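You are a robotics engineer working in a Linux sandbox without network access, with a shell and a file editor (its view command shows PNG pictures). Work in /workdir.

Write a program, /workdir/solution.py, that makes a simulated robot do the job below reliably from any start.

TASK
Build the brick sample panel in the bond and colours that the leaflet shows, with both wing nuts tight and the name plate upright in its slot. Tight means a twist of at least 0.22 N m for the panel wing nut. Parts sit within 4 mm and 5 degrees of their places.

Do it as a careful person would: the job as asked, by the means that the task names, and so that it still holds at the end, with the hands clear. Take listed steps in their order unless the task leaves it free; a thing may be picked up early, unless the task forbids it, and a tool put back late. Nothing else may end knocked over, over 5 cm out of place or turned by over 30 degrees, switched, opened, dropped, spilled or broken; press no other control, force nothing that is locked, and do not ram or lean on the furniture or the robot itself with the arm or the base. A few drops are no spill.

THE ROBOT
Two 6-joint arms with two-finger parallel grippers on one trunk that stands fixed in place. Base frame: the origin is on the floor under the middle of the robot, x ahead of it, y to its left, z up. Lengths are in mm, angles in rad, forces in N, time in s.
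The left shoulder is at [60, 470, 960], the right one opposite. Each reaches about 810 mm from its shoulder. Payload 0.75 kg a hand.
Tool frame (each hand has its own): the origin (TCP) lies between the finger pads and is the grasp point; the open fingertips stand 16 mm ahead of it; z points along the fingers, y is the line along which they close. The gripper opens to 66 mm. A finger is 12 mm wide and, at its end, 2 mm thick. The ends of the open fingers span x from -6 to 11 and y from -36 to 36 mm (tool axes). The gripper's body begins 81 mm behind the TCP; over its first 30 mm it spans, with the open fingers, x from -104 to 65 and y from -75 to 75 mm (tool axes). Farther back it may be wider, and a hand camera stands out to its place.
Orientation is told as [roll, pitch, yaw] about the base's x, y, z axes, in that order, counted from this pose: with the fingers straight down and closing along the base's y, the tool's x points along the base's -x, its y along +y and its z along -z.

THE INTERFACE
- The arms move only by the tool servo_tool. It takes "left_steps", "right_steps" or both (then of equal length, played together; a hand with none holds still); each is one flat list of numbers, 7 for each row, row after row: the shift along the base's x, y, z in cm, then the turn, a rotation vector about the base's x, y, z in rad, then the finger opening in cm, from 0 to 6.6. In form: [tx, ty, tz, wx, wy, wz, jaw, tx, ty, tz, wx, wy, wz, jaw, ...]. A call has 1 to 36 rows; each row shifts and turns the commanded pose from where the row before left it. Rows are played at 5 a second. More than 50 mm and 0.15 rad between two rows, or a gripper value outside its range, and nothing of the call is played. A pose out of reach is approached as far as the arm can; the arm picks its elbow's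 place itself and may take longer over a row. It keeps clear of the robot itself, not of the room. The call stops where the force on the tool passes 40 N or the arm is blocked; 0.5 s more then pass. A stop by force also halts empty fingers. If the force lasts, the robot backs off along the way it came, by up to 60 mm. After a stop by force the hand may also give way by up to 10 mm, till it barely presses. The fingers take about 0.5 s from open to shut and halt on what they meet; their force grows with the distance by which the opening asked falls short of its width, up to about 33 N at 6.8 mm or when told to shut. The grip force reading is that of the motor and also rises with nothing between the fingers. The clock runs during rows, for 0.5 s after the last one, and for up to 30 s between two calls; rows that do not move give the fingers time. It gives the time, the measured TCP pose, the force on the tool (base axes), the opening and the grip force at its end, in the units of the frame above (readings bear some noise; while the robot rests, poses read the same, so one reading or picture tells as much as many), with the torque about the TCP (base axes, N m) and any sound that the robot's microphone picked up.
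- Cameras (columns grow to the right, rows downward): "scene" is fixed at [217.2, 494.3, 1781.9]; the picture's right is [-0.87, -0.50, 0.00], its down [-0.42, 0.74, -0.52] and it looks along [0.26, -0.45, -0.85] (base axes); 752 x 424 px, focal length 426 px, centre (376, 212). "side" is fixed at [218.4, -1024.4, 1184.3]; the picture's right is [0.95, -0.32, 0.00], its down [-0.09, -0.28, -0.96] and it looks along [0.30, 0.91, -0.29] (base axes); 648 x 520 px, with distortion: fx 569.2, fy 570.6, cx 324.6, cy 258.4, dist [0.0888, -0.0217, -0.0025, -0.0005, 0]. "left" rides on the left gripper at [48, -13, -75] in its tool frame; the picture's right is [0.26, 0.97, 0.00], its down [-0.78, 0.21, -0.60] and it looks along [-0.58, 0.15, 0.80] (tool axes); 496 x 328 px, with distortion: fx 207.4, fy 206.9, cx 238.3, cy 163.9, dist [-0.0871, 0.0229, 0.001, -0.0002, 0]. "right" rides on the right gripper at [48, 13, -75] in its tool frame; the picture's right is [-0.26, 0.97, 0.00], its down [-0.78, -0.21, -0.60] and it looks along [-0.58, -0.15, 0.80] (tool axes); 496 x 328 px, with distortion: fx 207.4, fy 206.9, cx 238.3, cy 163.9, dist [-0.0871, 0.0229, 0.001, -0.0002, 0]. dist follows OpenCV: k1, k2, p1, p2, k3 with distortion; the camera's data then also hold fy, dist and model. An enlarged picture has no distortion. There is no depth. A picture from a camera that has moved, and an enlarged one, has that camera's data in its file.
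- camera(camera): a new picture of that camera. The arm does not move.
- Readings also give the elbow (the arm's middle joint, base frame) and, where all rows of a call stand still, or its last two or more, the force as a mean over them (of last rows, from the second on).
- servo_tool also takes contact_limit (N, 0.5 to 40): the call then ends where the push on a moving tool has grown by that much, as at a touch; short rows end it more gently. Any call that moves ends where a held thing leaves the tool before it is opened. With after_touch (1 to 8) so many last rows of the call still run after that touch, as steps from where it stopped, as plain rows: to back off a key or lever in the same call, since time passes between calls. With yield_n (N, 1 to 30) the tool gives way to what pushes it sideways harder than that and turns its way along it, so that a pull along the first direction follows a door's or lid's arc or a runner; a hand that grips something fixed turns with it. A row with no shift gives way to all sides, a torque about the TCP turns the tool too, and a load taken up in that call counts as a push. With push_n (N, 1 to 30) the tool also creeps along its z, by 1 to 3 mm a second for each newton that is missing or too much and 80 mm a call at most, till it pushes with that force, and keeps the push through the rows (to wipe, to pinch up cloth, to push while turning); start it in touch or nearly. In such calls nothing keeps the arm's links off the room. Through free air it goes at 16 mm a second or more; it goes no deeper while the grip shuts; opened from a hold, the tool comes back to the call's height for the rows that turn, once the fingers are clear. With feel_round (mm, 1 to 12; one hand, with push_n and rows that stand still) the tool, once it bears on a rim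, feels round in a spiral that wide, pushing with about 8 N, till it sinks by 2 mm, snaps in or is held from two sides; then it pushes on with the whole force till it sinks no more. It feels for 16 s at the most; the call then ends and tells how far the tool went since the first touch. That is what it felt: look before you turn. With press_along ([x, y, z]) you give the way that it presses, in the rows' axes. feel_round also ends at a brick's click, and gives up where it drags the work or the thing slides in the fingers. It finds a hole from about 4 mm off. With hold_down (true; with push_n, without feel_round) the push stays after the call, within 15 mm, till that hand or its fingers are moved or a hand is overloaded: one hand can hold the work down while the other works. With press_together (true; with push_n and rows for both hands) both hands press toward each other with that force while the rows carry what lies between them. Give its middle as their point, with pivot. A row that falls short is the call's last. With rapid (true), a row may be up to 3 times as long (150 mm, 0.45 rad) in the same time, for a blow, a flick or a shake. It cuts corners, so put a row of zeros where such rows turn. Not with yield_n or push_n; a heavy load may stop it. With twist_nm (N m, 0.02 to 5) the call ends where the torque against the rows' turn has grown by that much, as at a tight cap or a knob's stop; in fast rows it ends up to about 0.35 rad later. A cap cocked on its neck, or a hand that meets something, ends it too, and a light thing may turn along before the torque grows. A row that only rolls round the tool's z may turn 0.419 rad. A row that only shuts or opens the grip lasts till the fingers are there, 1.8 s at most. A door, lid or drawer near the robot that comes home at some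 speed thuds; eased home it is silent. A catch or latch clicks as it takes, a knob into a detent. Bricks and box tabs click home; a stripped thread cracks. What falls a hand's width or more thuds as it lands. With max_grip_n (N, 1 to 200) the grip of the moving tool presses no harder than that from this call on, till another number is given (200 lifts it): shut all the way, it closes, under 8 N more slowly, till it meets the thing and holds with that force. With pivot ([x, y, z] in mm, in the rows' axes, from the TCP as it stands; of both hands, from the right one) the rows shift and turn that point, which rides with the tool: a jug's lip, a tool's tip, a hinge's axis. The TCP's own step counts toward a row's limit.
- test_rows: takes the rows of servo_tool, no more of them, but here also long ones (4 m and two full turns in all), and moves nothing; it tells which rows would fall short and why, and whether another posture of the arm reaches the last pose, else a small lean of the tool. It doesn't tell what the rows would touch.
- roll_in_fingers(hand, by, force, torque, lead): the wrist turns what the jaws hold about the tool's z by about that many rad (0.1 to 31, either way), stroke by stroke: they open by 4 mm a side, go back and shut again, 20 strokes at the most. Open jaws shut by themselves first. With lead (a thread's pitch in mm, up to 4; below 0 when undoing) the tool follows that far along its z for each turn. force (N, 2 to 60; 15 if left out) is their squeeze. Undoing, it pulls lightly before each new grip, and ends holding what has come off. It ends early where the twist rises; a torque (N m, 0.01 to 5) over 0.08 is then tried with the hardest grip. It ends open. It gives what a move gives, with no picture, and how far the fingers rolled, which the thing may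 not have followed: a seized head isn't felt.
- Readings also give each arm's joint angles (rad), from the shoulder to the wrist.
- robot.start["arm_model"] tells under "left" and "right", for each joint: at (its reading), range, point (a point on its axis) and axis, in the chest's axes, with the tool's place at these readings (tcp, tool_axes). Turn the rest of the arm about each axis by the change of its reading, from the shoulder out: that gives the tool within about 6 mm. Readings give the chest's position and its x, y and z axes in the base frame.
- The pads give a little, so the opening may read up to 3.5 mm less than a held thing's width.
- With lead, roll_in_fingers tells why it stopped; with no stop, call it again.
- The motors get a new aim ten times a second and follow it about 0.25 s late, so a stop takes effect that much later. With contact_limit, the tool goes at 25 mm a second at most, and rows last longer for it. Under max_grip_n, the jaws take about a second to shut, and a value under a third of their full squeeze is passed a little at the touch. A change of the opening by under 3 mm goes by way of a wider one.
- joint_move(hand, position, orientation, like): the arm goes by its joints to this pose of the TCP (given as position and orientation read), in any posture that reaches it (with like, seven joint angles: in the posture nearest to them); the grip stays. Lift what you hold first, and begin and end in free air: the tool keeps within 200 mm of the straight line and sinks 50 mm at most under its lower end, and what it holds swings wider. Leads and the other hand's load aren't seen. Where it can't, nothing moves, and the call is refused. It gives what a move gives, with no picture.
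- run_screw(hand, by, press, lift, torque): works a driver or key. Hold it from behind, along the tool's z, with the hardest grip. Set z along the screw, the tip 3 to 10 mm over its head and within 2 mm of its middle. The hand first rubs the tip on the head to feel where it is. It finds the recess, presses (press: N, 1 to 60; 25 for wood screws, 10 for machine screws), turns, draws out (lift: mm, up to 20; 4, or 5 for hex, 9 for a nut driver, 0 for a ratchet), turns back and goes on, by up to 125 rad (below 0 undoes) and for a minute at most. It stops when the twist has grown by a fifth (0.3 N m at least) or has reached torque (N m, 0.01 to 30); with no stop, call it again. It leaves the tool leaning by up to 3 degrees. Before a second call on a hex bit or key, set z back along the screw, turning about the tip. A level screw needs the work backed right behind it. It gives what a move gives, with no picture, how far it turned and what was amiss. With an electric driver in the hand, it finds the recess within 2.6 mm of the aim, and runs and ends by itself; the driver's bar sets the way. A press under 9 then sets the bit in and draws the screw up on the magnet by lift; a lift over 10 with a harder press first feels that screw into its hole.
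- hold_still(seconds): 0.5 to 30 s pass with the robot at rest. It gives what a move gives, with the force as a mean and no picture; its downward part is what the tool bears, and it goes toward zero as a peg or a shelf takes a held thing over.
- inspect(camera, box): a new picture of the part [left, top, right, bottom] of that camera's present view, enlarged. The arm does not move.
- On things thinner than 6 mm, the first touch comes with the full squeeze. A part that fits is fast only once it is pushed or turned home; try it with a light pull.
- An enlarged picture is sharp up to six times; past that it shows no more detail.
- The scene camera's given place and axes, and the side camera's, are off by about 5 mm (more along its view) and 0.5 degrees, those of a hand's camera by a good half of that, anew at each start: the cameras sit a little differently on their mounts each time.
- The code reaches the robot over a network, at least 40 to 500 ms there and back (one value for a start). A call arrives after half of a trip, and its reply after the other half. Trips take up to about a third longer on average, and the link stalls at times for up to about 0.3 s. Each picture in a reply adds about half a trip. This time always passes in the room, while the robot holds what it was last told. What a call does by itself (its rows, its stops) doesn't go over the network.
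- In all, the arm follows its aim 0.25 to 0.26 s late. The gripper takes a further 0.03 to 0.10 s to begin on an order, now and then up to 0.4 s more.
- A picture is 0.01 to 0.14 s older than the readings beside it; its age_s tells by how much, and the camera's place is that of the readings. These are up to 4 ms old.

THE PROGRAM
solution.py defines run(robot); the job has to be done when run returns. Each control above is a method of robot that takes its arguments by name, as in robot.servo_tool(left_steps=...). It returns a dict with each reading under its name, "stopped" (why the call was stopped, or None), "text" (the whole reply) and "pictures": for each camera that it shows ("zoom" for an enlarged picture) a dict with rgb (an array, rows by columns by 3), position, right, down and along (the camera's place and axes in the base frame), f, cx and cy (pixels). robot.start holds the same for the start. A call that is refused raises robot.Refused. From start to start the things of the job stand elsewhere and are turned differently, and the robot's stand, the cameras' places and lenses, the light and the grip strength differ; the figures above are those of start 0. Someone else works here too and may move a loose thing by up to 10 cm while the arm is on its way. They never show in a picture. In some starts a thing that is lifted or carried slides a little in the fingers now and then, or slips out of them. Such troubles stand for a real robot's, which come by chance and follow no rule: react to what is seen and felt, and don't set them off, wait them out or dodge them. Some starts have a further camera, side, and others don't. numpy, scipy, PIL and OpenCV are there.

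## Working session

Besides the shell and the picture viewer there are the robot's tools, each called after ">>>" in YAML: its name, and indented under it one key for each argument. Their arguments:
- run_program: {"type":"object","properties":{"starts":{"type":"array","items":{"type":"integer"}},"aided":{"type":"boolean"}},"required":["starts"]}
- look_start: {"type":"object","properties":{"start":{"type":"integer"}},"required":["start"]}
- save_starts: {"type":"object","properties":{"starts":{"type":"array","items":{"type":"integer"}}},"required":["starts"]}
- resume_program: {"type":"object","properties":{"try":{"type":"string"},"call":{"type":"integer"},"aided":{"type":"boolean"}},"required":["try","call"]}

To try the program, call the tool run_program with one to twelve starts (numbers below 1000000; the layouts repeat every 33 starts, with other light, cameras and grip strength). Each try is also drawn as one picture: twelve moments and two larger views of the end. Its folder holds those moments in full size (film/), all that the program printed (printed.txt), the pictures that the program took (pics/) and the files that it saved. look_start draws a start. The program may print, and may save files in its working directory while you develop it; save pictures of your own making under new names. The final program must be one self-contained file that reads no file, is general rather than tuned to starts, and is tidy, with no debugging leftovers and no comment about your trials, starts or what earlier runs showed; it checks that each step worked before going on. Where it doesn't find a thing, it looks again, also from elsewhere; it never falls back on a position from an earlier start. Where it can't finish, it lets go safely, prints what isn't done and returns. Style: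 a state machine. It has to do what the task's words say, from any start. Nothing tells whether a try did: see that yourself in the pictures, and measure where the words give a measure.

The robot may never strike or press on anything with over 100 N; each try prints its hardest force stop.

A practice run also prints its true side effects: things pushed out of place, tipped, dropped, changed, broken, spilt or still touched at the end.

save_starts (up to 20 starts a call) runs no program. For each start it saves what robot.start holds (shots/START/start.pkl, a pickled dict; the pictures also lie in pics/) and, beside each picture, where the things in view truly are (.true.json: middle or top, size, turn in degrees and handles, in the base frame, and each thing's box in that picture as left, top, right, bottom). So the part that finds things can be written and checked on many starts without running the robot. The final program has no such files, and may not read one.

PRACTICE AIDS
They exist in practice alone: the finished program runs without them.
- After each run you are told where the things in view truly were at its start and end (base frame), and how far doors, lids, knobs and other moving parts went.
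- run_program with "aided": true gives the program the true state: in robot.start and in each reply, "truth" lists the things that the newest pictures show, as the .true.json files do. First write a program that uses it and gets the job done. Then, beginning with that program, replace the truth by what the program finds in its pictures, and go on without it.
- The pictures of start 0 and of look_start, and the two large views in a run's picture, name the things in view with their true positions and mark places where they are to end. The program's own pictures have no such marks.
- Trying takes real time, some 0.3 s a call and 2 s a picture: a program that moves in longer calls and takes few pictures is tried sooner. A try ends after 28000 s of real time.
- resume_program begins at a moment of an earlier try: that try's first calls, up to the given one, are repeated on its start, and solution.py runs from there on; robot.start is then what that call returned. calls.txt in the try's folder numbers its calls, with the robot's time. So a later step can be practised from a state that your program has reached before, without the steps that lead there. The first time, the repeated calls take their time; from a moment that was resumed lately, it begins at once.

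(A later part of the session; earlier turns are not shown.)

```bash
cd /workdir && ls && wc -l src/* && cat build.py && ps aux | grep python | head
```

```text
__pycache__
build.py
clean.py
dev.py
ed.py
f1.txt
fork.py
fr.py
kp.py
lg
lib.py
mont.py
o1.txt
o2.txt
off.py
old
ov
p.prof
pics
rec.py
replay.py
rp.py
rr.py
rs.py
runs
shots
show.py
sol_full.py
sol_gather.py
sol_panel.py
solution.py
src
start0
t1.py
t10.py
t11.py
t12.py
t13.py
t14.py
t15.py
t16.py
t17.py
t2.py
t20.py
t21.py
t22.py
t23.py
t24.py
t25.py
t26.py
t27.py
t28.py
t29.py
t3.py
t30.py
t31.py
t32.py
t33.py
t34.py
t35.py
t36.py
t37.py
t38.py
t39.py
t4.py
t40.py
t5.py
t6.py
t7.py
t8.py
t9.py
truths.py
v
    20 src/00_head.py
    69 src/10_geometry.py
   148 src/20_shapes.py
   150 src/30_vision.py
    54 src/35_search.py
   141 src/40_world.py
   248 src/50_hand.py
    59 src/60_moves.py
   135 src/62_survey.py
   154 src/65_handling.py
    41 src/68_step.py
   124 src/70_slips.py
    88 src/72_rails.py
    67 src/74_plate.py
   116 src/76_nuts.py
    81 src/80_job.py
  1695 total
"""src/*.py -> one formatted file without the logging hooks.  build.py [out]"""
import ast,glob,io,re,sys,textwrap,tokenize,collections
W=120; P=ast._Precedence
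class Strip(ast.NodeTransformer):
    def visit_Expr(s,n):
        v=n.value
        if isinstance(v,ast.Constant): v.value=' '.join(v.value.split())
        return None if isinstance(v,ast.Call) and isinstance(v.func,ast.Attribute) and getattr(v.func.value,'id','')=='dbg' else n
def names(n): return {ast.unparse(x) for x in ast.walk(n) if isinstance(x,(ast.Name,ast.Attribute))}
def split_assign(n):
    if isinstance(n,ast.Assign) and len(n.targets)==1 and isinstance(n.targets[0],ast.Tuple) and isinstance(n.value,ast.Tuple):
        T,V=n.targets[0].elts,n.value.elts
        if len(T)==len(V) and not any(isinstance(x,ast.Starred) for x in T+V) and all(isinstance(t,ast.Name) or len(T)<3 or not any(isinstance(c,ast.Call) for v in V for c in ast.walk(v)) for t in T):
            if all(isinstance(t,ast.Name) or not any(isinstance(c,ast.Call) for v in V[i+1:] for c in ast.walk(v)) for i,t in enumerate(T)) and not any(ast.unparse(t) in names(v) for i,t in enumerate(T) for v in V[i+1:]):
                return [ast.copy_location(ast.Assign([t],v),n) for t,v in zip(T,V)]
    return [n]
def tidy(node,depth=0):
    for field in ('body','orelse','finalbody','handlers'):
        body=getattr(node,field,None)
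        if isinstance(body,list):
            new=[]
            for n in body:
                tidy(n,depth+1); new+=split_assign(n) if isinstance(n,ast.Assign) and (depth==0 or len(ast.unparse(n))+4*depth>96) else [n]
            setattr(node,field,new)
class U(ast._Unparser):
    def visit_Return(s,n):
        if n.value: s.set_precedence(P.TUPLE,n.value)
        super().visit_Return(n)
    def visit_Assign(s,n):
        if isinstance(n.targets[0],ast.Tuple): s.set_precedence(P.TUPLE,n.value)
        super().visit_Assign(n)
    def visit_Call(s,n):
        if len(n.args)==1 and isinstance(n.args[0],ast.GeneratorExp) and not n.keywords:
            s.set_precedence(P.ATOM,n.func); s.traverse(n.func); s.traverse(n.args[0])
        else: super().visit_Call(n)
    def visit_BoolOp(s,n):
        op=s.boolops[n.op.__class__.__name__]; pr=s.boolop_precedence[op]
        with s.require_parens(pr,n):
            def one(v): s.set_precedence(P.NOT,v); s.traverse(v)
            s.interleave(lambda:s.write(f' {op} '),one,n.values)
def tokens(text):
    out=[]; skip=0
    for t in tokenize.generate_tokens(io.StringIO('('+text+')').readline):
        if t.type==tokenize.FSTRING_START:
            skip+=1
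            if skip==1: a=t.start[1]-1
        elif t.type==tokenize.FSTRING_END:
            skip-=1
            if skip==0: out.append(('str',a,t.end[1]-1))
        elif not skip and t.string.strip(): out.append((t.string,t.start[1]-1,t.end[1]-1))
    return out[1:-1]
def scan(text):
    """top-level break points by priority, and top-level bracket pairs"""
    d=0; breaks=collections.defaultdict(list); pairs=[]; toks=tokens(text); comp=False; lam=False; loop=False
    for i,(t,a,b) in enumerate(toks):
        if t in '([{' :
            if d==0: o=a
            d+=1
        elif t in ')]}':
            d-=1
            if d==0: pairs.append((o,a))
        elif d==0:
            spaced=text[a-1:a]==' ' and text[b:b+1]==' '
            if t=='lambda': lam=True
            elif t==':' and lam: lam=False
            elif lam: pass
            elif t=='for': comp=loop=True; breaks[0].append(a)
            elif t=='in' and loop: loop=False
            elif t=='if' and comp: breaks[0].append(a)
            elif t==',' and not loop: breaks[1].append(b)
            elif t=='else': breaks[2].append(a)
            elif t=='if': breaks[2.5].append(a)
            elif t=='or': breaks[3].append(a)
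            elif t=='and': breaks[4].append(a)
            elif t in ('<','>','<=','>=','==','!=') : breaks[5].append(a)
            elif t in ('|','&') and spaced: breaks[6].append(a)
            elif t in ('+','-') and spaced: breaks[7].append(a)
            elif t in ('*','/','@') and spaced: breaks[8].append(a)
    return breaks,pairs
def packed(text,ind):
    """the inside of a bracket"""
    if ind+len(text)<=W: return [' '*ind+text]
    breaks,_=scan(text.rstrip(','))
    if not breaks: return opened(text,ind)
    cuts=[0]+breaks[min(breaks)]+[len(text)]; lines=[]; cur=''
    for a,b in zip(cuts,cuts[1:]):
        if cur and ind+len((cur+text[a:b]).strip())>W: lines.append(cur.strip()); cur=''
        cur+=text[a:b]
    lines.append(cur.strip())
    return sum(([' '*ind+l] if ind+len(l)<=W else packed(l,ind) if len(lines)>1 and scan(l.rstrip(','))[0] and not l.startswith(('for ','if ','else ','or ','and ')) else opened(l,ind) for l in lines),[])
def opened(text,ind):
    _,pairs=scan(text); best=None
    for a,b in pairs:
        if b>a+1 and ind+a+1<=W and ind+len(text)-b<=W:
            lines=[' '*ind+text[:a+1]]+packed(text[a+1:b],ind+4)+[' '*ind+text[b:]]; key=(max(map(len,lines))>W,len(lines),a-b)
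            if best is None or key<best[0]: best=key,lines
    return best[1] if best else [' '*ind+text]
def fold(line):
    if len(line)<=W: return [line]
    text=line.lstrip(); ind=len(line)-len(text)
    if text.startswith('"""'): return textwrap.wrap(text,W,initial_indent=' '*ind,subsequent_indent=' '*ind)
    options=[opened(text,ind)]; m=re.match(r'(return|if|elif|while) ',text); start=m.end() if m else None
    if start is None:
        d=0
        for t,a,b in tokens(text):
            d+=(t in '([{')-(t in ')]}')
            if d==0 and t in ('=','+=','-=','&=','*='): start=b+1
    if start and not text.startswith(('def ','for ')):
        tail=':' if text.endswith(':') else ''; body=text[start:len(text)-len(tail)]; breaks=scan(body)[0]
        if breaks: options.insert(0 if min(breaks)<5 else 1,[' '*ind+text[:start]+'(']+packed(body,ind+4)+[' '*ind+')'+tail])
    return min(options,key=lambda lines:(max(map(len,lines))>W,len(lines)-1.5*(lines is options[0])))
def build():
    out=[]; whole=[]
    for f in sorted(glob.glob('/workdir/src/*.py')):
        src=open(f).read(); tree=Strip().visit(ast.parse(src)); tidy(tree); whole+=tree.body
        head=' '.join(l[2:] for l in src.split('\n') if l.startswith('# ')); last=None
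        if head: out+=['','']+textwrap.wrap(head,W,initial_indent='# ',subsequent_indent='# ')+['']
        for n in tree.body:
            big=isinstance(n,(ast.FunctionDef,ast.ClassDef))
            if isinstance(n,ast.Expr): out+=src[:src.index('"""',3)+3].split('\n')+['']; continue
            if big or last: out+=['','']
            if isinstance(n,ast.Import) and n.names[0].name=='cv2': out.append('')
            lines=U().visit(n).strip('\n').split('\n'); nested=[]
            for i,l in enumerate(lines):
                ind=len(l)-len(l.lstrip())
                if l and nested and ind<=nested[-1]:
                    while nested and ind<=nested[-1]: nested.pop()
                    if out[-1]: out.append('')
                if l.lstrip().startswith('def '): nested.append(ind)
                if not l and lines[i-1].endswith(':'): continue
                out+=fold(l)
            last=big
    text=re.sub(r'\n{4,}','\n\n\n','\n'.join(out))+'\n'
    def plain(t):
        for n in ast.walk(t):
            if isinstance(n,ast.Expr) and isinstance(n.value,ast.Constant): n.value.value=' '.join(n.value.value.split())
        return ast.dump(t)
    assert plain(ast.parse(text))==plain(ast.Module(whole,[])),'changed'
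    assert 'dbg' not in text
    tree=ast.parse(text); used=collections.Counter(n.id if isinstance(n,ast.Name) else n.attr for n in ast.walk(tree) if isinstance(n,(ast.Name,ast.Attribute)) and isinstance(n.ctx,ast.Load))
    for n in ast.walk(tree):
        if isinstance(n,(ast.FunctionDef,ast.ClassDef)) and not used[n.name] and n.name[:2]!='__': print('unused',n.name)
        if isinstance(n,(ast.Name,ast.Attribute)) and isinstance(n.ctx,ast.Store) and not used[k:=getattr(n,'id',None) or n.attr] and k!='_': print('unused',k)
        if isinstance(n,ast.FunctionDef):
            load={x.id for x in ast.walk(n) if isinstance(x,ast.Name) and isinstance(x.ctx,ast.Load)}
            for k in {x.id for x in ast.walk(n) if isinstance(x,ast.Name) and isinstance(x.ctx,ast.Store)}|{a.arg for a in n.args.args}:
                if k not in load|{'_','self'}: print('unused in',n.name,k)
    print(len(text.split('\n')),'lines; too long:',[i+1 for i,l in enumerate(text.split('\n')) if len(l)>W])
    return text
if __name__=='__main__': open(sys.argv[1] if len(sys.argv)>1 else '/workdir/clean.py','w').write(build())
agent     2821  0.0  0.0   4320  2660 ?        S    13:06   0:00 grep python
```

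```bash
cd /workdir && cat src/62_survey.py && cat t32.py
```

```text
# Finding the things of the job, at the start and whenever one is not where it was
STOCK=collections.Counter(('base','leaflet','plate','nut','nut')+('rail',)*len(COURSES)+sum(COURSES,()))
LOOKOUTS=(('left',440,350),('left',620,290),('right',560,-120),('right',440,-370),('right',600,-370),('left',460,50))
Find=collections.namedtuple('Find','score votes model kind pose')
LARGE=('base','leaflet')
MODELS=(['base'],['leaflet'],['rail'],['full buff','half buff'],['plate in holder'],['plate'],['nut'])
def missing(world): return STOCK-collections.Counter(thing.kind for thing in world.things)
def family(kind): return kind.split()[0]
def hue_due(kind): return dict(base='grey',leaflet='grey',rail='grey',plate='yellow',nut='yellow').get(family(kind),kind.split()[-1])
def resting_poses(kind,fallen):
    """The poses in which a thing may rest on the table, as at the base frame's origin."""
    high=shape_of(kind).high; most=0.6 if kind in ('base','leaflet') else np.pi/2
    rests=[np.eye(4)]*(kind!='plate')+[frame(ry(np.pi/2),high[0]*EZ)]*(fallen and family(kind) in ('full','half','plate'))
    return [place(0,0,TABLE_Z,yaw)@rest for rest in rests for yaw in np.linspace(-most,most,int(2*most*high[1]/4.5)+1,endpoint=False)]
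def within(thing,point,axes=slice(3)):
    at=apply(inverse(thing.pose),point); return ((at>thing.shape.low)&(at<thing.shape.high))[axes].all()
def has_room(world,shape,pose):
    """Whether a model in this pose would be on the table and hardly reach into the known things."""
    middle,spared=apply(pose,shape.middle),[thing for thing in world.things if thing.kind in ('table','holder')]
    if not within(world.table,pose[:3,3],slice(2)): return False
    if not len(shape.balls): return True
    if any(within(thing,middle) for thing in world.things if thing not in spared): return False
    planes=world.obstacles(spared); outside=(planes[:,:,:3]@apply(pose,shape.balls[:,:3]).T+planes[:,:,3:]).max(1)
    return (shape.balls[:,3]-outside).max()<6
def search_in(world,name,view):
    """A search of as much of the table as a picture shows, or None if that is next to nothing."""
    eye=world.cameras[name].pose; grid=apply(world.table.pose,np.mgrid[-360:200:20,-600:601:20,0:1].reshape(3,-1).T)
    grid=grid[view.inside(view.project(eye,grid))&((grid-eye[:3,3])@eye[:3,2]>0),:2]
    return Search(view,eye,grid.min(0),grid.max(0)) if len(grid)>=20 else None
def slides(pose,reach):
    """A pose, and others up to reach from it along the thing's length, where only its ends tell them apart."""
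    return [pose@place(0,y,0) for y in sorted(np.arange(-(reach//6),reach//6+1)*6,key=abs)]
def resize(world,name,view,thing):
    """Takes a slip to be of the other size if a picture speaks clearly for that, and tells whether it does."""
    size,_,colour=thing.kind.partition(' '); other=('half ' if size=='full' else 'full ')+colour
    if other not in STOCK: return False
    number,scene=world.things.index(thing),world.scene()
    def rate(kind,pose):
        scene[number]=shape_of(kind),pose
        return agreement(view,world.cameras[name].pose,scene,number,lying(2,1.5,pose))
    (own,_,_),(score,match,pose)=(max((rate(kind,pose) for pose in slides(thing.pose,60)),key=lambda rated:rated[0]) for kind in (thing.kind,other))
    dbg.say('size',thing.kind,own,score,match)
    if score<max(own,0)+1.5 or match<0.35: return False
    thing.kind,thing.match=other,match; thing.put(pose,lying(3,1.5,pose)); dbg.say('RESIZED',other,pose[:3,3])
    return True
def loose(world,kinds):
    """The things of these kinds that are neither built in nor held."""
    holders=[thing for thing in world.things if thing.kind=='holder']
    return [thing for thing in world.things if thing.kind in kinds and thing is not world.base and (thing.parent is None or thing.parent in holders)]

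class Sight:
    """A picture of a survey, with the arms as they stood when it was taken."""
    def __init__(self,world,name,view):
        self.name,self.view,self.camera,self.hand=name,view,world.cameras[name],world.hands.get(name)
        self.q=self.hand and self.hand.q
        self.arms=[(part.shape,inverse(self.viewpoint())@part.pose) for hand in world.hands.values() for part in hand.parts()]
    def viewpoint(self): return self.hand.pose_at(self.q)@self.camera.local if self.hand else self.camera.pose
    def stage(self,things):
        """Takes note of the camera's pose, of the scene and of the edges of these things, as they are known now."""
        self.eye=self.viewpoint(); self.scene=[(thing.shape,thing.pose) for thing in things]+[(shape,self.eye@pose) for shape,pose in self.arms]
        self.taken=Pieces(self.view,self.eye,self.scene,range(len(self.scene)))
    def hue(self,shape,pose): return hue_of(self.view,self.eye,[(shape,pose)]+self.scene,0)
    def verdict(self,shape,pose): return agreement(self.view,self.eye,[(shape,pose)]+self.scene,0,lying(2.5,120/shape.high[1],pose),self.taken)

class Survey:
    """Looks over the table with the scene camera, and then with the hands' cameras till two pictures vouch for each thing.
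    A thing that is in doubt has to win its place again, against all that the newest picture suggests."""
    def __init__(self,world): self.world,self.sights,self.doubted,self.first=world,[],[],world.base not in world.things
    def run(self):
        world,lookouts=self.world,list(LOOKOUTS)
        for name in ('right','left'): world.hands[name].travel(parked(world.hands[name]),0)
        self.review('scene',world.mosaic(list(itertools.product((310,830),(-570,530),(TABLE_Z,TABLE_Z+60))),1.3))
        while lookouts and (self.first or missing(world) or self.unsure()):
            if not self.first: lookouts.sort(key=self.remoteness)
            name,x,y=lookouts.pop(0); hand=world.hands[name]; points=[[x+dx,y+dy,TABLE_Z+30] for dx in (-130,0,130) for dy in (-130,0,130)]
            for thing in loose(world,STOCK)*(self.first and not lookouts): thing.votes=0
            hand.travel(viewpoint(hand,points,[min(x-110,420),0.9*y,1150],[],4),0); self.review(name,world.picture(name))
        for thing in self.doubted:
            if missing(world)[thing.kind] and has_room(world,thing.shape,thing.pose) and sum(sight.verdict(thing.shape,thing.pose)[0] for sight in self.sights)>-1: world.things.append(thing); dbg.say('KEPT',thing.kind,thing.pose[:3,3])
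        dbg.say('missing',dict(missing(world)),[thing.kind for thing in self.unsure()])
        if world.base not in world.things: raise Trouble("the panel's base is not found")
    def unsure(self): return [thing for thing in self.world.things if thing.votes<2 and (self.first or thing in loose(self.world,STOCK))]
    def remoteness(self,lookout): return min((math.dist(lookout[1:],thing.pose[:2,3]) for thing in self.unsure()+self.doubted),default=0)
    def review(self,name,view):
        """Learns from a picture, and searches it for the things that are missing or in doubt."""
        world,least=self.world,0.25 if name=='scene' else 0.38
        if world.learn(name,view,least_quality=least)<least and name!='scene' and world.base is not None: return
        self.sights.append(Sight(world,name,view))
        for thing in loose(world,STOCK):
            if thing.match is not None and (resize(world,name,view,thing) or thing.match<0.27): thing.votes=0; dbg.say('doubtful',thing.kind,thing.pose[:3,3],thing.match)
        self.doubted[:0]=self.unsure(); world.things=[thing for thing in world.things if thing not in self.doubted]
        self.stage(); search=search_in(world,name,view) if missing(world) else None
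        found=[thing for models in MODELS for thing in self.spot(models,search)]
        if found: world.learn(name,view,found)
    def wanted(self,model): return family(model) in map(family,missing(self.world)) and resting_poses(model,not self.first)
    def spot(self,models,search):
        """Fills the gaps in the stock with the likeliest places of these models, and yields the things that are new."""
        finds=[]
        for model in filter(self.wanted,models):
            poses=search.candidates(shape_of(model),self.wanted(model),80) if search else []
            poses=[find.pose for pose in poses if (find:=self.rate(model,pose,-1)).score>0]
            poses+=[(thing.parent or thing).pose for thing in self.doubted if family(thing.kind)==family(model)]
            finds+=[self.rate(model,pose) for pose in poses]
        while finds:=sorted((find for find in finds if find.score>2 and self.wanted(find.model)),key=lambda find:find.score):
            find=finds.pop(); find=self.rate(find.model,find.pose)
            if find.score<=2 or finds and find.score<0.9*finds[-1].score: finds.append(find); continue
            poses=slides(find.pose,min(72,shape_of(find.model).high[1]))
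            yield from self.take_in(max(find,*(self.rate(model,pose) for model in filter(self.wanted,models) for pose in poses),key=lambda find:find.score))
            self.stage()
    def stage(self):
        for sight in self.sights: sight.stage(self.world.things)
    def rate(self,model,pose,since=0):
        """The missing thing that a model near a pose would be; a picture speaks for a part only if it shows the right hue."""
        if not has_room(self.world,shape_of(model),pose): return Find(0,0,model,None,pose)
        sights=self.sights[since:]; hues=[hue_due(model) if model in LARGE else sight.hue(shape_of(model),pose) for sight in sights]
        kinds=[kind for kind in missing(self.world) if family(kind)==family(model) and hue_due(kind) in hues]
        if not kinds: return Find(0,0,model,None,pose)
        kind=max(kinds,key=lambda kind:hues.count(hue_due(kind))); verdicts=[sight.verdict(shape_of(kind if ' ' in kind else model),pose) for sight in sights]
        scores=[score if hue==hue_due(kind) else min(score,0) for (score,_,_),hue in zip(verdicts,hues)]
        votes=sum(score>1.5 and match>0.3 for score,(_,match,_) in zip(scores,verdicts)); dbg.rated(kind,pose,verdicts,hues)
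        return Find(sum(scores)*(votes>0)-8*(model in LARGE),votes,model,kind,verdicts[np.argmax(scores)][2])
    def take_in(self,find):
        """Adds a find to the known things, as the doubted thing that it bears out or else as new things, which are returned."""
        world,sight,(_,votes,model,kind,pose)=self.world,self.sights[-1],find
        for thing in self.doubted:
            if thing.kind==kind and norm(difference((thing.parent or thing).pose,pose)*np.repeat([1,thing.shape.high[1]],3))<7:
                self.doubted.remove(thing); world.things.append(thing); thing.votes=votes; dbg.say('again',kind,pose[:3,3],yaw_of(pose)/DEG,find.score,votes)
                return []
        things=[world.add_seen(kind if ' ' in kind else model,pose,sight.name,sight.view)]; dbg.say('found',kind,pose[:3,3],yaw_of(pose)/DEG,find.score,votes)
        if model=='plate in holder':
            world.things=[thing for thing in world.things if thing.kind!='holder']; things[0].kind='holder'
            things.append(world.add(kind,frame(p=HOLDER_FLOOR*EZ),doubt_of((0.4,0.7,0.2),(0.1,2,0.4)),things[0]))
        if model=='base': world.base=world.table.parent=things[0]; world.table.offset=np.eye(4)
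        things[-1].votes=votes
        return things
"""survey replay on logged pictures"""
import os; os.environ['OMP_NUM_THREADS']='1'
from replay import *
import multiprocessing as mp
def truth_things(truth):
    out=[]
    class W:
        table=R0()
        def add(s,k,T,d,parent=None): out.append((k,T if parent is None else parent@T)); return out[-1][1]
    populate(W(),truth); return out
def one(run):
    out=[]; fin={}
    class Q:
        def say(s,*a):
            if a[0] in ('found','RESIZED','REOPENED','again','KEPT','missing','doubtful'): out.append(' '.join(str(f1(x[:2],0) if isinstance(x,np.ndarray) else round(x,1+(abs(x)<1)) if isinstance(x,float) else x) for x in a))
        def __getattr__(s,k): return lambda *a,**k:None
    dbg.to=Q(); text=open(rundir(run)+'/log.txt').read().split(' missing ')[0]; ids=[int(x) for x in re.findall(r' look (\d+) ',text)]
    first=[load(run,i) for i in range(3)]; r=R0(); r.start=dict(first[0]['r'],pictures={c['cam']:pic(c['view']) for c in first}); w=World(r); prev=0; t0=time.time(); shots=[]
    for i in ids:
        c=load(run,i)
        if i<2 or c['n']!=prev: shots.append(c)
        prev=c['n']
    def nxt(*a,**k):
        c=shots.pop(0); w.readings=dict(c['r'],time=len(shots)); out.append(f"-- {c['cam']}")
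        for h in w.hands.values(): h.jaw=h.gap if h.gap>0.5 else 0
        return c['view']
    for _ in range(2): name=shots[0]['cam']; w.learn(name,nxt(),w.hands[name].fingers)
    out.clear(); lib.LOOKOUTS=[(c['cam'],0,0) for c in shots[1:]]; w.mosaic=w.picture=nxt; Hand.travel=lambda *a:None; lib.viewpoint=lambda *a:None
    s=Survey(w); s.run(); out.append(f'{time.time()-t0:.0f}s n={len(w.mean)}'); brief=out[-2:]
    got=[(t.kind,t.pose) for t in w.things]; pickle.dump(got,open(f'/tmp/sv_{run}.pkl','wb')); truth=first[2]['truth'] if not os.path.exists(rundir(run)+'/truth0.pkl') else pickle.load(open(rundir(run)+'/truth0.pkl','rb'))
    weak=[]
    for t in [t for t in w.things if t.kind in STOCK]:
        i=w.things.index(t); w.things.remove(t); s.stage(); f=s.rate('plate in holder' if t.kind=='plate' else t.kind,(t.parent or t).pose); w.things.insert(i,t); weak.append((round(float(f.score),1),int(f.votes),t.kind))
    brief.append(str(sorted(weak)[:3]))
    if truth:
        for k,T in truth_things(truth):
            d=min([norm(P[:2,3]-T[:2,3]) for kk,P in got if kk==k],default=999)
            if d>(80 if k=='leaflet' else 12): brief.append(f'WRONG {k} {f1(T[:2,3],0)} {d:.0f}')
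    open(f'/tmp/sv_{run}.txt','w').write(' | '.join(out).replace('| --','\n--')+'\n')
    return run,brief
if __name__=='__main__':
    runs=[os.path.basename(d) for a in sys.argv[1:] for d in sorted(glob.glob(f'runs/{a}*'))]
    for run,out in mp.Pool(2).imap(one,runs): print(run,' | '.join(out),flush=True)
```

```bash
cd /workdir && (python3 t32.py 057_start13 057_start14 056_start1 > o1.txt 2>&1 &) ; cat src/00_head.py src/10_geometry.py src/40_world.py
```

```text
"""Builds the brick sample panel: four courses of slips between joint rails, the name plate and two wing nuts.

One Kalman filter holds the errors of both arms, of the cameras and of every part's pose; each picture is matched
against the edges of simple solid models and corrects all of them at once. The job itself is the state machine Job.
Lengths are in mm and angles in rad. Poses are 4 x 4 matrices. A part's frame has y along its length and z up,
with the origin in the middle of its underside.
"""
import collections
import functools
import itertools
import math

import cv2
import numpy as np
from scipy.ndimage import gaussian_filter1d
from scipy.optimize import differential_evolution
from scipy.sparse.csgraph import dijkstra
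from scipy.spatial import ConvexHull
from scipy.spatial.distance import cdist
from scipy.spatial.transform import Rotation
# Geometry and the arms' kinematics
DEG=np.pi/180
EX,EY,EZ=np.eye(3)
SIDE={'left':1,'right':-1}
DOWN=np.diag([-1.,1.,-1.])
FLANGE=np.array([[0.,0.,1.],[0.,1.,0.],[-1.,0.,0.]])
UPPER_ARM,UPPER_ARM_SKEW,FOREARM,WRIST_TO_TCP=np.hypot(60,300),np.arctan2(60,300),300.,200.
JOINT_LOW={1:np.array([-3.,-1.75,0.5,-2.95,0.17,-2.95]),-1:np.array([-3.,-1.75,0.5,-2.95,-1.75,-2.95])}
JOINT_HIGH={1:np.array([3.,1.19,3.,2.95,2.1,2.95]),-1:np.array([3.,1.19,3.,2.95,-0.17,2.95])}

def rx(a):
    c,s=math.cos(a),math.sin(a); return np.array([[1.,0,0],[0,c,-s],[0,s,c]])
def ry(a):
    c,s=math.cos(a),math.sin(a); return np.array([[c,0,s],[0,1,0],[-s,0,c]])
def rz(a):
    c,s=math.cos(a),math.sin(a); return np.array([[c,-s,0],[s,c,0],[0,0,1]])
def rotation(vector): return cv2.Rodrigues(np.array(vector,float))[0]
def rotation_vector(R): return Rotation.from_matrix(R).as_rotvec()
def norm(v,axis=-1): return np.linalg.norm(v,axis=axis)
def unit(v): return np.asarray(v,float)/(norm(v)[...,None]+1e-12)
def wrap(angle,period=2*np.pi): return (angle+period/2)%period-period/2
def frame(R=np.eye(3),p=(0,0,0)):
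    T=np.eye(4); T[:3,:3]=R; T[:3,3]=p; return T
def place(x,y,z,yaw=0.): return frame(rz(yaw),(x,y,z))
def inverse(T): return frame(T[:3,:3].T,-T[:3,:3].T@T[:3,3])
def apply(T,points): return np.asarray(points,float)@T[:3,:3].T+T[:3,3]
def shifted(T,shift): return frame(T[:3,:3],T[:3,3]+shift)
def turned(T,R,centre): return frame(R@T[:3,:3],R@(T[:3,3]-centre)+centre)
def yaw_of(T): return np.arctan2(-T[0,1],T[1,1])
def axes(z,y):
    """The rotation with this z axis and with its y axis nearest to y."""
    z=unit(z); y=unit(y-z*np.dot(y,z)); return np.column_stack([np.cross(y,z),y,z])
def difference(A,B):
    """The shift and the turn that lead from pose A to pose B, in base axes."""
    return np.r_[B[:3,3]-A[:3,3],rotation_vector(B[:3,:3]@A[:3,:3].T)]
def between(A,B,step,turn):
    """Even steps from pose A to pose B."""
    d=difference(A,B); count=int(max(1,np.ceil(norm(d[:3])/step),np.ceil(norm(d[3:])/turn)))
    return [frame(rotation(d[3:]*t)@A[:3,:3],A[:3,3]+d[:3]*t) for t in np.arange(1,count+1)/count]
def adjoint(T):
    """Maps a small shift and turn in T's own axes to a twist about the base's origin."""
    R=T[:3,:3]; return np.block([[R,np.cross(T[:3,3],R.T).T],[np.zeros((3,3)),R]])
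def shoulder(side): return np.array([60.,470.*side,960.])
def chain(side,q):
    """The tool's pose, the joints' axes and a point on each axis."""
    waist=rz(-side*q[0]); upper=waist@ry(q[1]); fore=upper@ry(q[2]-np.pi/2); rolled=fore@rx(-side*q[3]); bent=rolled@ry(q[4])
    root=shoulder(side); elbow=root+60*upper[:,0]+300*upper[:,2]; wrist=elbow+FOREARM*fore[:,0]
    tool=frame(bent@rx(-side*q[5])@FLANGE,wrist+WRIST_TO_TCP*bent[:,0])
    return tool,np.array([-side*EZ,waist[:,1],waist[:,1],-side*fore[:,0],rolled[:,1],-side*bent[:,0]]),np.array([root,root,elbow,wrist,wrist,wrist])
def joint_angles(side,T,wrist):
    """The joint angles that give a tool pose with the elbow up and the wrist bent down (1) or up (-1); nan beyond reach."""
    w=T[:3,3]-WRIST_TO_TCP*T[:3,2]-shoulder(side); d=norm(w)
    if not 50<d<UPPER_ARM+FOREARM: return np.full(6,np.nan)
    azimuth,elevation=np.arctan2(w[1],w[0]),np.arctan2(w[2],np.hypot(w[0],w[1]))
    lift=np.pi/2-elevation-np.arccos((UPPER_ARM**2+d*d-FOREARM**2)/(2*UPPER_ARM*d))-UPPER_ARM_SKEW
    bend=np.pi-np.arccos((UPPER_ARM**2+FOREARM**2-d*d)/(2*UPPER_ARM*FOREARM))+UPPER_ARM_SKEW
    M=(rz(azimuth)@ry(lift+bend-np.pi/2)).T@T[:3,:3]@FLANGE.T
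    return np.array([-side*azimuth,lift,bend,-side*np.arctan2(wrist*M[1,0],-wrist*M[2,0]),wrist*np.arccos(np.clip(M[0,0],-1,1)),-side*np.arctan2(wrist*M[0,1],wrist*M[0,2])])
def gravity(side,q,load):
    """The torque in N m that the arm's weight and a load in kg put on each joint."""
    T,directions,points=chain(side,q); torque=np.zeros(6)
    for mass,at,count in ((0.8,(points[0]+2*points[2])/3,2),(0.75,(points[2]+points[3])/2,3),(0.85,apply(T,[8,0,-105]),6),(load,T[:3,3],6)):
        arm=at-points[:count]
        torque[:count]+=9.81e-3*mass*(arm[:,0]*directions[:count,1]-arm[:,1]*directions[:count,0])
    return torque
def camera_mount(side):
    """A hand camera's nominal pose in the tool frame."""
    along=unit([-0.577,0.153*side,0.802])
    return frame(axes(along,np.cross(along,[0.256*side,0.9666,0])),[48.3,-12.8*side,-74.7])
# What is known about the room
Fit=collections.namedtuple('Fit','quality weight mean cov matches')
class Trouble(Exception):
    """A step did not work out."""

class Body:
    """A thing or a camera at an uncertain pose in its parent's frame, or in the base frame if it has no parent."""
    def __init__(self,world,kind,offset,doubt=None,parent=None):
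        self.world,self.kind,self.offset,self.parent=world,kind,offset,parent
        self.slot=None if doubt is None else world.reserve(doubt); self.match,self.votes=None,np.inf
    @property
    def shape(self): return shape_of(self.kind)
    @property
    def local(self):
        if self.slot is None: return self.offset
        error=self.world.mean[self.slot]; return self.offset@frame(rotation(error[3:]),error[:3])
    @property
    def pose(self): return self.local if self.parent is None else self.parent.pose@self.local
    def jacobian(self):
        J=np.zeros((6,len(self.world.mean))) if self.parent is None else self.parent.jacobian()
        if self.slot is not None: J[:,self.slot]=adjoint(self.pose)
        return J
    def put(self,pose,doubt,parent=None):
        """Takes the thing to be at this pose in the base frame, and to ride with parent from now on."""
        self.parent,self.offset=parent,pose if parent is None else inverse(parent.pose)@pose
        self.world.forget(self.slot,0,doubt)
    def loosen(self,doubt): self.world.forget(self.slot,1,doubt)

def doubt_of(shift,turn):
    """Standard deviations along and about a body's own axes, given in mm and degrees."""
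    return np.r_[np.broadcast_to(shift,3),np.broadcast_to(turn,3)*DEG]
def lying(shift,turn,pose=np.eye(4)):
    """The doubt of a thing that rests on the table."""
    R=np.abs(pose[:3,:3].T@rz(yaw_of(pose))); return doubt_of(R@(shift,shift,0.15),R@(0.1,0.03,turn))

class World:
    """The robot's last readings and a Kalman filter over the errors of the arms, the cameras and the things."""
    def __init__(self,robot):
        self.robot,self.readings,self.thuds,self.missed=robot,robot.start,0,[]
        self.mean,self.cov,self.first_doubts,self.things=np.zeros(0),np.zeros((0,0)),np.zeros(0),[]
        self.lenses={name:View(picture) for name,picture in robot.start['pictures'].items()}
        self.add('platform',np.eye(4),None); self.table,self.base=self.add('table',place(645,0,TABLE_Z),None),None
        self.hands={name:Hand(self,name) for name in SIDE}
        self.cameras={name:self.hands[name].camera if name in SIDE else Body(self,'camera',lens.told,doubt_of((5,5,8),0.5)) for name,lens in self.lenses.items()}
    def call(self,control,**arguments):
        reply=getattr(self.robot,control)(**arguments)
        if 'left_position' in reply: self.readings=reply
        self.thuds+='thud' in reply['text']
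        dbg.called(self,control,arguments,reply)
        return reply
    def reserve(self,doubt):
        slot=slice(len(self.mean),len(self.mean)+len(doubt))
        self.mean,self.cov=np.pad(self.mean,(0,len(doubt))),np.pad(self.cov,(0,len(doubt)))
        self.forget(slot,0,doubt); self.first_doubts=np.r_[self.first_doubts,doubt]
        return slot
    def forget(self,slot,keep,doubt):
        self.mean[slot]*=keep; self.cov[slot]*=keep; self.cov[:,slot]*=keep; self.cov[slot,slot]+=np.diag(np.square(doubt))
    def add(self,kind,pose,doubt,parent=None):
        self.things.append(Body(self,kind,pose,doubt,parent)); return self.things[-1]
    def add_seen(self,kind,pose,name,view):
        """Adds a thing that was found on the table in a picture; its place errs as that camera's does."""
        thing=self.add(kind,pose,lying(2,min(8,120/shape_of(kind).high[1]),pose)); camera=self.cameras[name]
        response=Pieces(view,camera.pose,[(thing.shape,pose)],[0]).response(); free=np.kron(np.eye(2),pose[:3,:3].T)[:,[0,1,5]]
        carry=np.eye(len(self.mean)); carry[thing.slot]+=free@np.linalg.lstsq(response@adjoint(pose)@free,response@camera.jacobian(),rcond=1e-4)[0]
        self.cov=carry@self.cov@carry.T
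        return thing
    def bodies(self): return self.things+[part for hand in self.hands.values() for part in hand.parts()]
    def scene(self): return [(body.shape,body.pose) for body in self.bodies()]
    def picture(self,name,at=None,span=None):
        """A camera's picture; given a point and a span in mm, it is enlarged to about that much around the point."""
        lens,eye=self.lenses[name],self.cameras[name].pose
        zoom=1 if at is None else min(6,lens.size[1]*norm(at-eye[:3,3])/lens.f[1]/span)
        if zoom<1.2: return View(self.call('camera',camera=name)['pictures'][name])
        half=lens.size/zoom/2; middle=np.clip(lens.project(eye,at),half,lens.size-half)
        return View(self.call('inspect',camera=name,box=[int(v) for v in np.r_[middle-half,middle+half]])['pictures']['zoom'])
    def mosaic(self,corners,grain):
        """The scene camera's view of the space within these corners, pieced together from enlarged pictures, at grain mm a pixel."""
        lens,eye=self.lenses['scene'],self.cameras['scene'].pose; pixels=lens.project(eye,corners)
        low,high=np.clip([pixels.min(0),pixels.max(0)],0,lens.size).astype(int)
        zoom=np.clip(norm(np.mean(corners,0)-eye[:3,3])/lens.f[1]/grain,1,6); tile=(lens.size/zoom).astype(int)
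        whole=View(dict(self.robot.start['pictures']['scene'],dist=None,rgb=np.zeros((*((high-low)*zoom).astype(int)[::-1],3)),
            f=lens.f[0]*zoom,fy=lens.f[0]*zoom,cx=(lens.centre[0]+0.5-low[0])*zoom,cy=(lens.centre[1]+0.5-low[1])*zoom))
        for corner in itertools.product(*(range(a,b,size-4) for a,b,size in zip(low,high,tile))):
            corner=np.clip(np.array(corner)-2,0,lens.size-tile)
            part=View(self.call('inspect',camera='scene',box=[int(v) for v in np.r_[corner,corner+tile]])['pictures']['zoom'])
            scale=whole.f/part.f; warp=np.column_stack([np.diag(scale),whole.centre-scale*part.centre])
            cv2.warpAffine(part.rgb,warp,whole.size.tolist(),whole.rgb,cv2.INTER_LINEAR,cv2.BORDER_TRANSPARENT)
        return whole
    def look(self,name,at=None,span=None):
        view=self.picture(name,at,span); self.learn(name,view); return view
    def align(self,camera,view,wanted,cov):
        """Fits the errors, which have this covariance about the filter's mean, to a picture; the filter stays as it is."""
        bodies,start,root=self.bodies(),self.mean,np.linalg.cholesky(cov+1e-13*np.eye(len(cov))); x=np.zeros(len(start))
        for widths in (None,[2,1.5,1.2,1,0.8],[1.2,0.9,0.7,0.7]):
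            pieces=Pieces(view,camera.pose,self.scene(),wanted)
            if len(pieces)<6:
                self.mean=start
                return Fit(0.,0.,start,cov,{})
            response,J,eye=pieces.response(),np.zeros((len(pieces),len(x))),camera.jacobian()
            for i in set(pieces.owner): J[pieces.owner==i]=response[pieces.owner==i]@((bodies[i].jacobian()-eye)@root)
            if widths is None:
                spread=np.percentile(norm(J),90); at,merit=pieces.steps(int(np.clip(2.5*spread+3,6,50)),8)
                main=np.linalg.svd(J,full_matrices=False)[2][:18]
                step=fit(J@main.T,at,merit,pieces.weight,np.zeros(len(main)),[2.5,2.5,2,2,1.6,1.3,1],20 if spread>2.5 else 4)[0]@main
            else:
                at,merit=pieces.steps(6,3); step,information=fit(J,at,merit,pieces.weight,-x,widths)
            x=x+step; self.mean=start+root@x
        match=matches(at,merit,J@step); cov=root@np.linalg.solve(information,root.T); mean,self.mean=self.mean,start
        own={i:pieces.owner==i for i in set(pieces.owner) if (pieces.owner==i).sum()>=6}; dbg.fitted(len(pieces),norm(x))
        return Fit(np.average(match,weights=pieces.weight),pieces.weight.sum(),mean,(cov+cov.T)/2,{bodies[i]:np.average(match[mask],weights=pieces.weight[mask]) for i,mask in own.items()})
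    def learn(self,name,view,only=None,least_quality=0.25):
        """Corrects the filter by a picture and notes in each thing's match how well it lies on the picture's edges.
        If the picture fits clearly better with renewed doubt about the camera and its arm, the filter had been too sure."""
        camera,start=self.cameras[name],self.mean
        for hand in self.hands.values(): hand.drift()
        for thing in self.things:
            if thing.slot is not None: thing.loosen(doubt_of(0.05,0.01))
        wanted=[i for i,body in enumerate(self.bodies()) if (body in only if only else not body.kind.startswith('finger') or body.parent.free())]
        best=self.align(camera,view,wanted,self.cov)
        if not only and best.weight and best.quality<0.6:
            other=self.align(camera,view,wanted,self.cov+np.diag(np.square(0.3*self.first_doubts*camera.jacobian().any(0))))
            if other.quality>best.quality+0.02+3/best.weight: dbg.say('REOPENED',name,best.quality,other.quality); best=other
        if best.quality>=least_quality: self.mean,self.cov=best.mean,best.cov
        for thing in self.things: thing.match=best.matches.get(thing) if best.quality>=least_quality else None
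        dbg.learnt(self,name,view,start,best.quality)
        return best.quality
    def locate(self,thing,poses,doubt,views):
        """Takes a thing to be near that pose which the pictures, given by their cameras' names, bear out best; the first is its own."""
        number,scene,scores=self.things.index(thing),self.scene(),[]
        for pose in poses:
            scene[number]=thing.shape,pose
            scores.append(sum(agreement(view,self.cameras[name].pose,scene,number,doubt)[0] for name,view in views.items()))
        if max(scores)>scores[0]+1.5: thing.put(poses[np.argmax(scores)],doubt,thing.parent); dbg.say('RELOCATED',np.argmax(scores),np.array(scores))
        else: thing.loosen(doubt)
        seen=[]
        for name,view in views.items(): self.learn(name,view); seen.append(thing.match or 0)
        thing.match=max(seen); dbg.say('located',thing.kind,np.array(seen)*10)
    def obstacles(self,ignore,berth=0.):
        """The planes of the solids of all things but these; the parts that are built in count as larger by the berth."""
        def planes(thing): return thing.shape.bounds@inverse(thing.pose)-[0,0,0,berth*(thing.parent is self.base and thing is not self.table)]
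        return np.vstack([planes(thing) for thing in self.things if thing not in ignore]).astype(np.float32)
```

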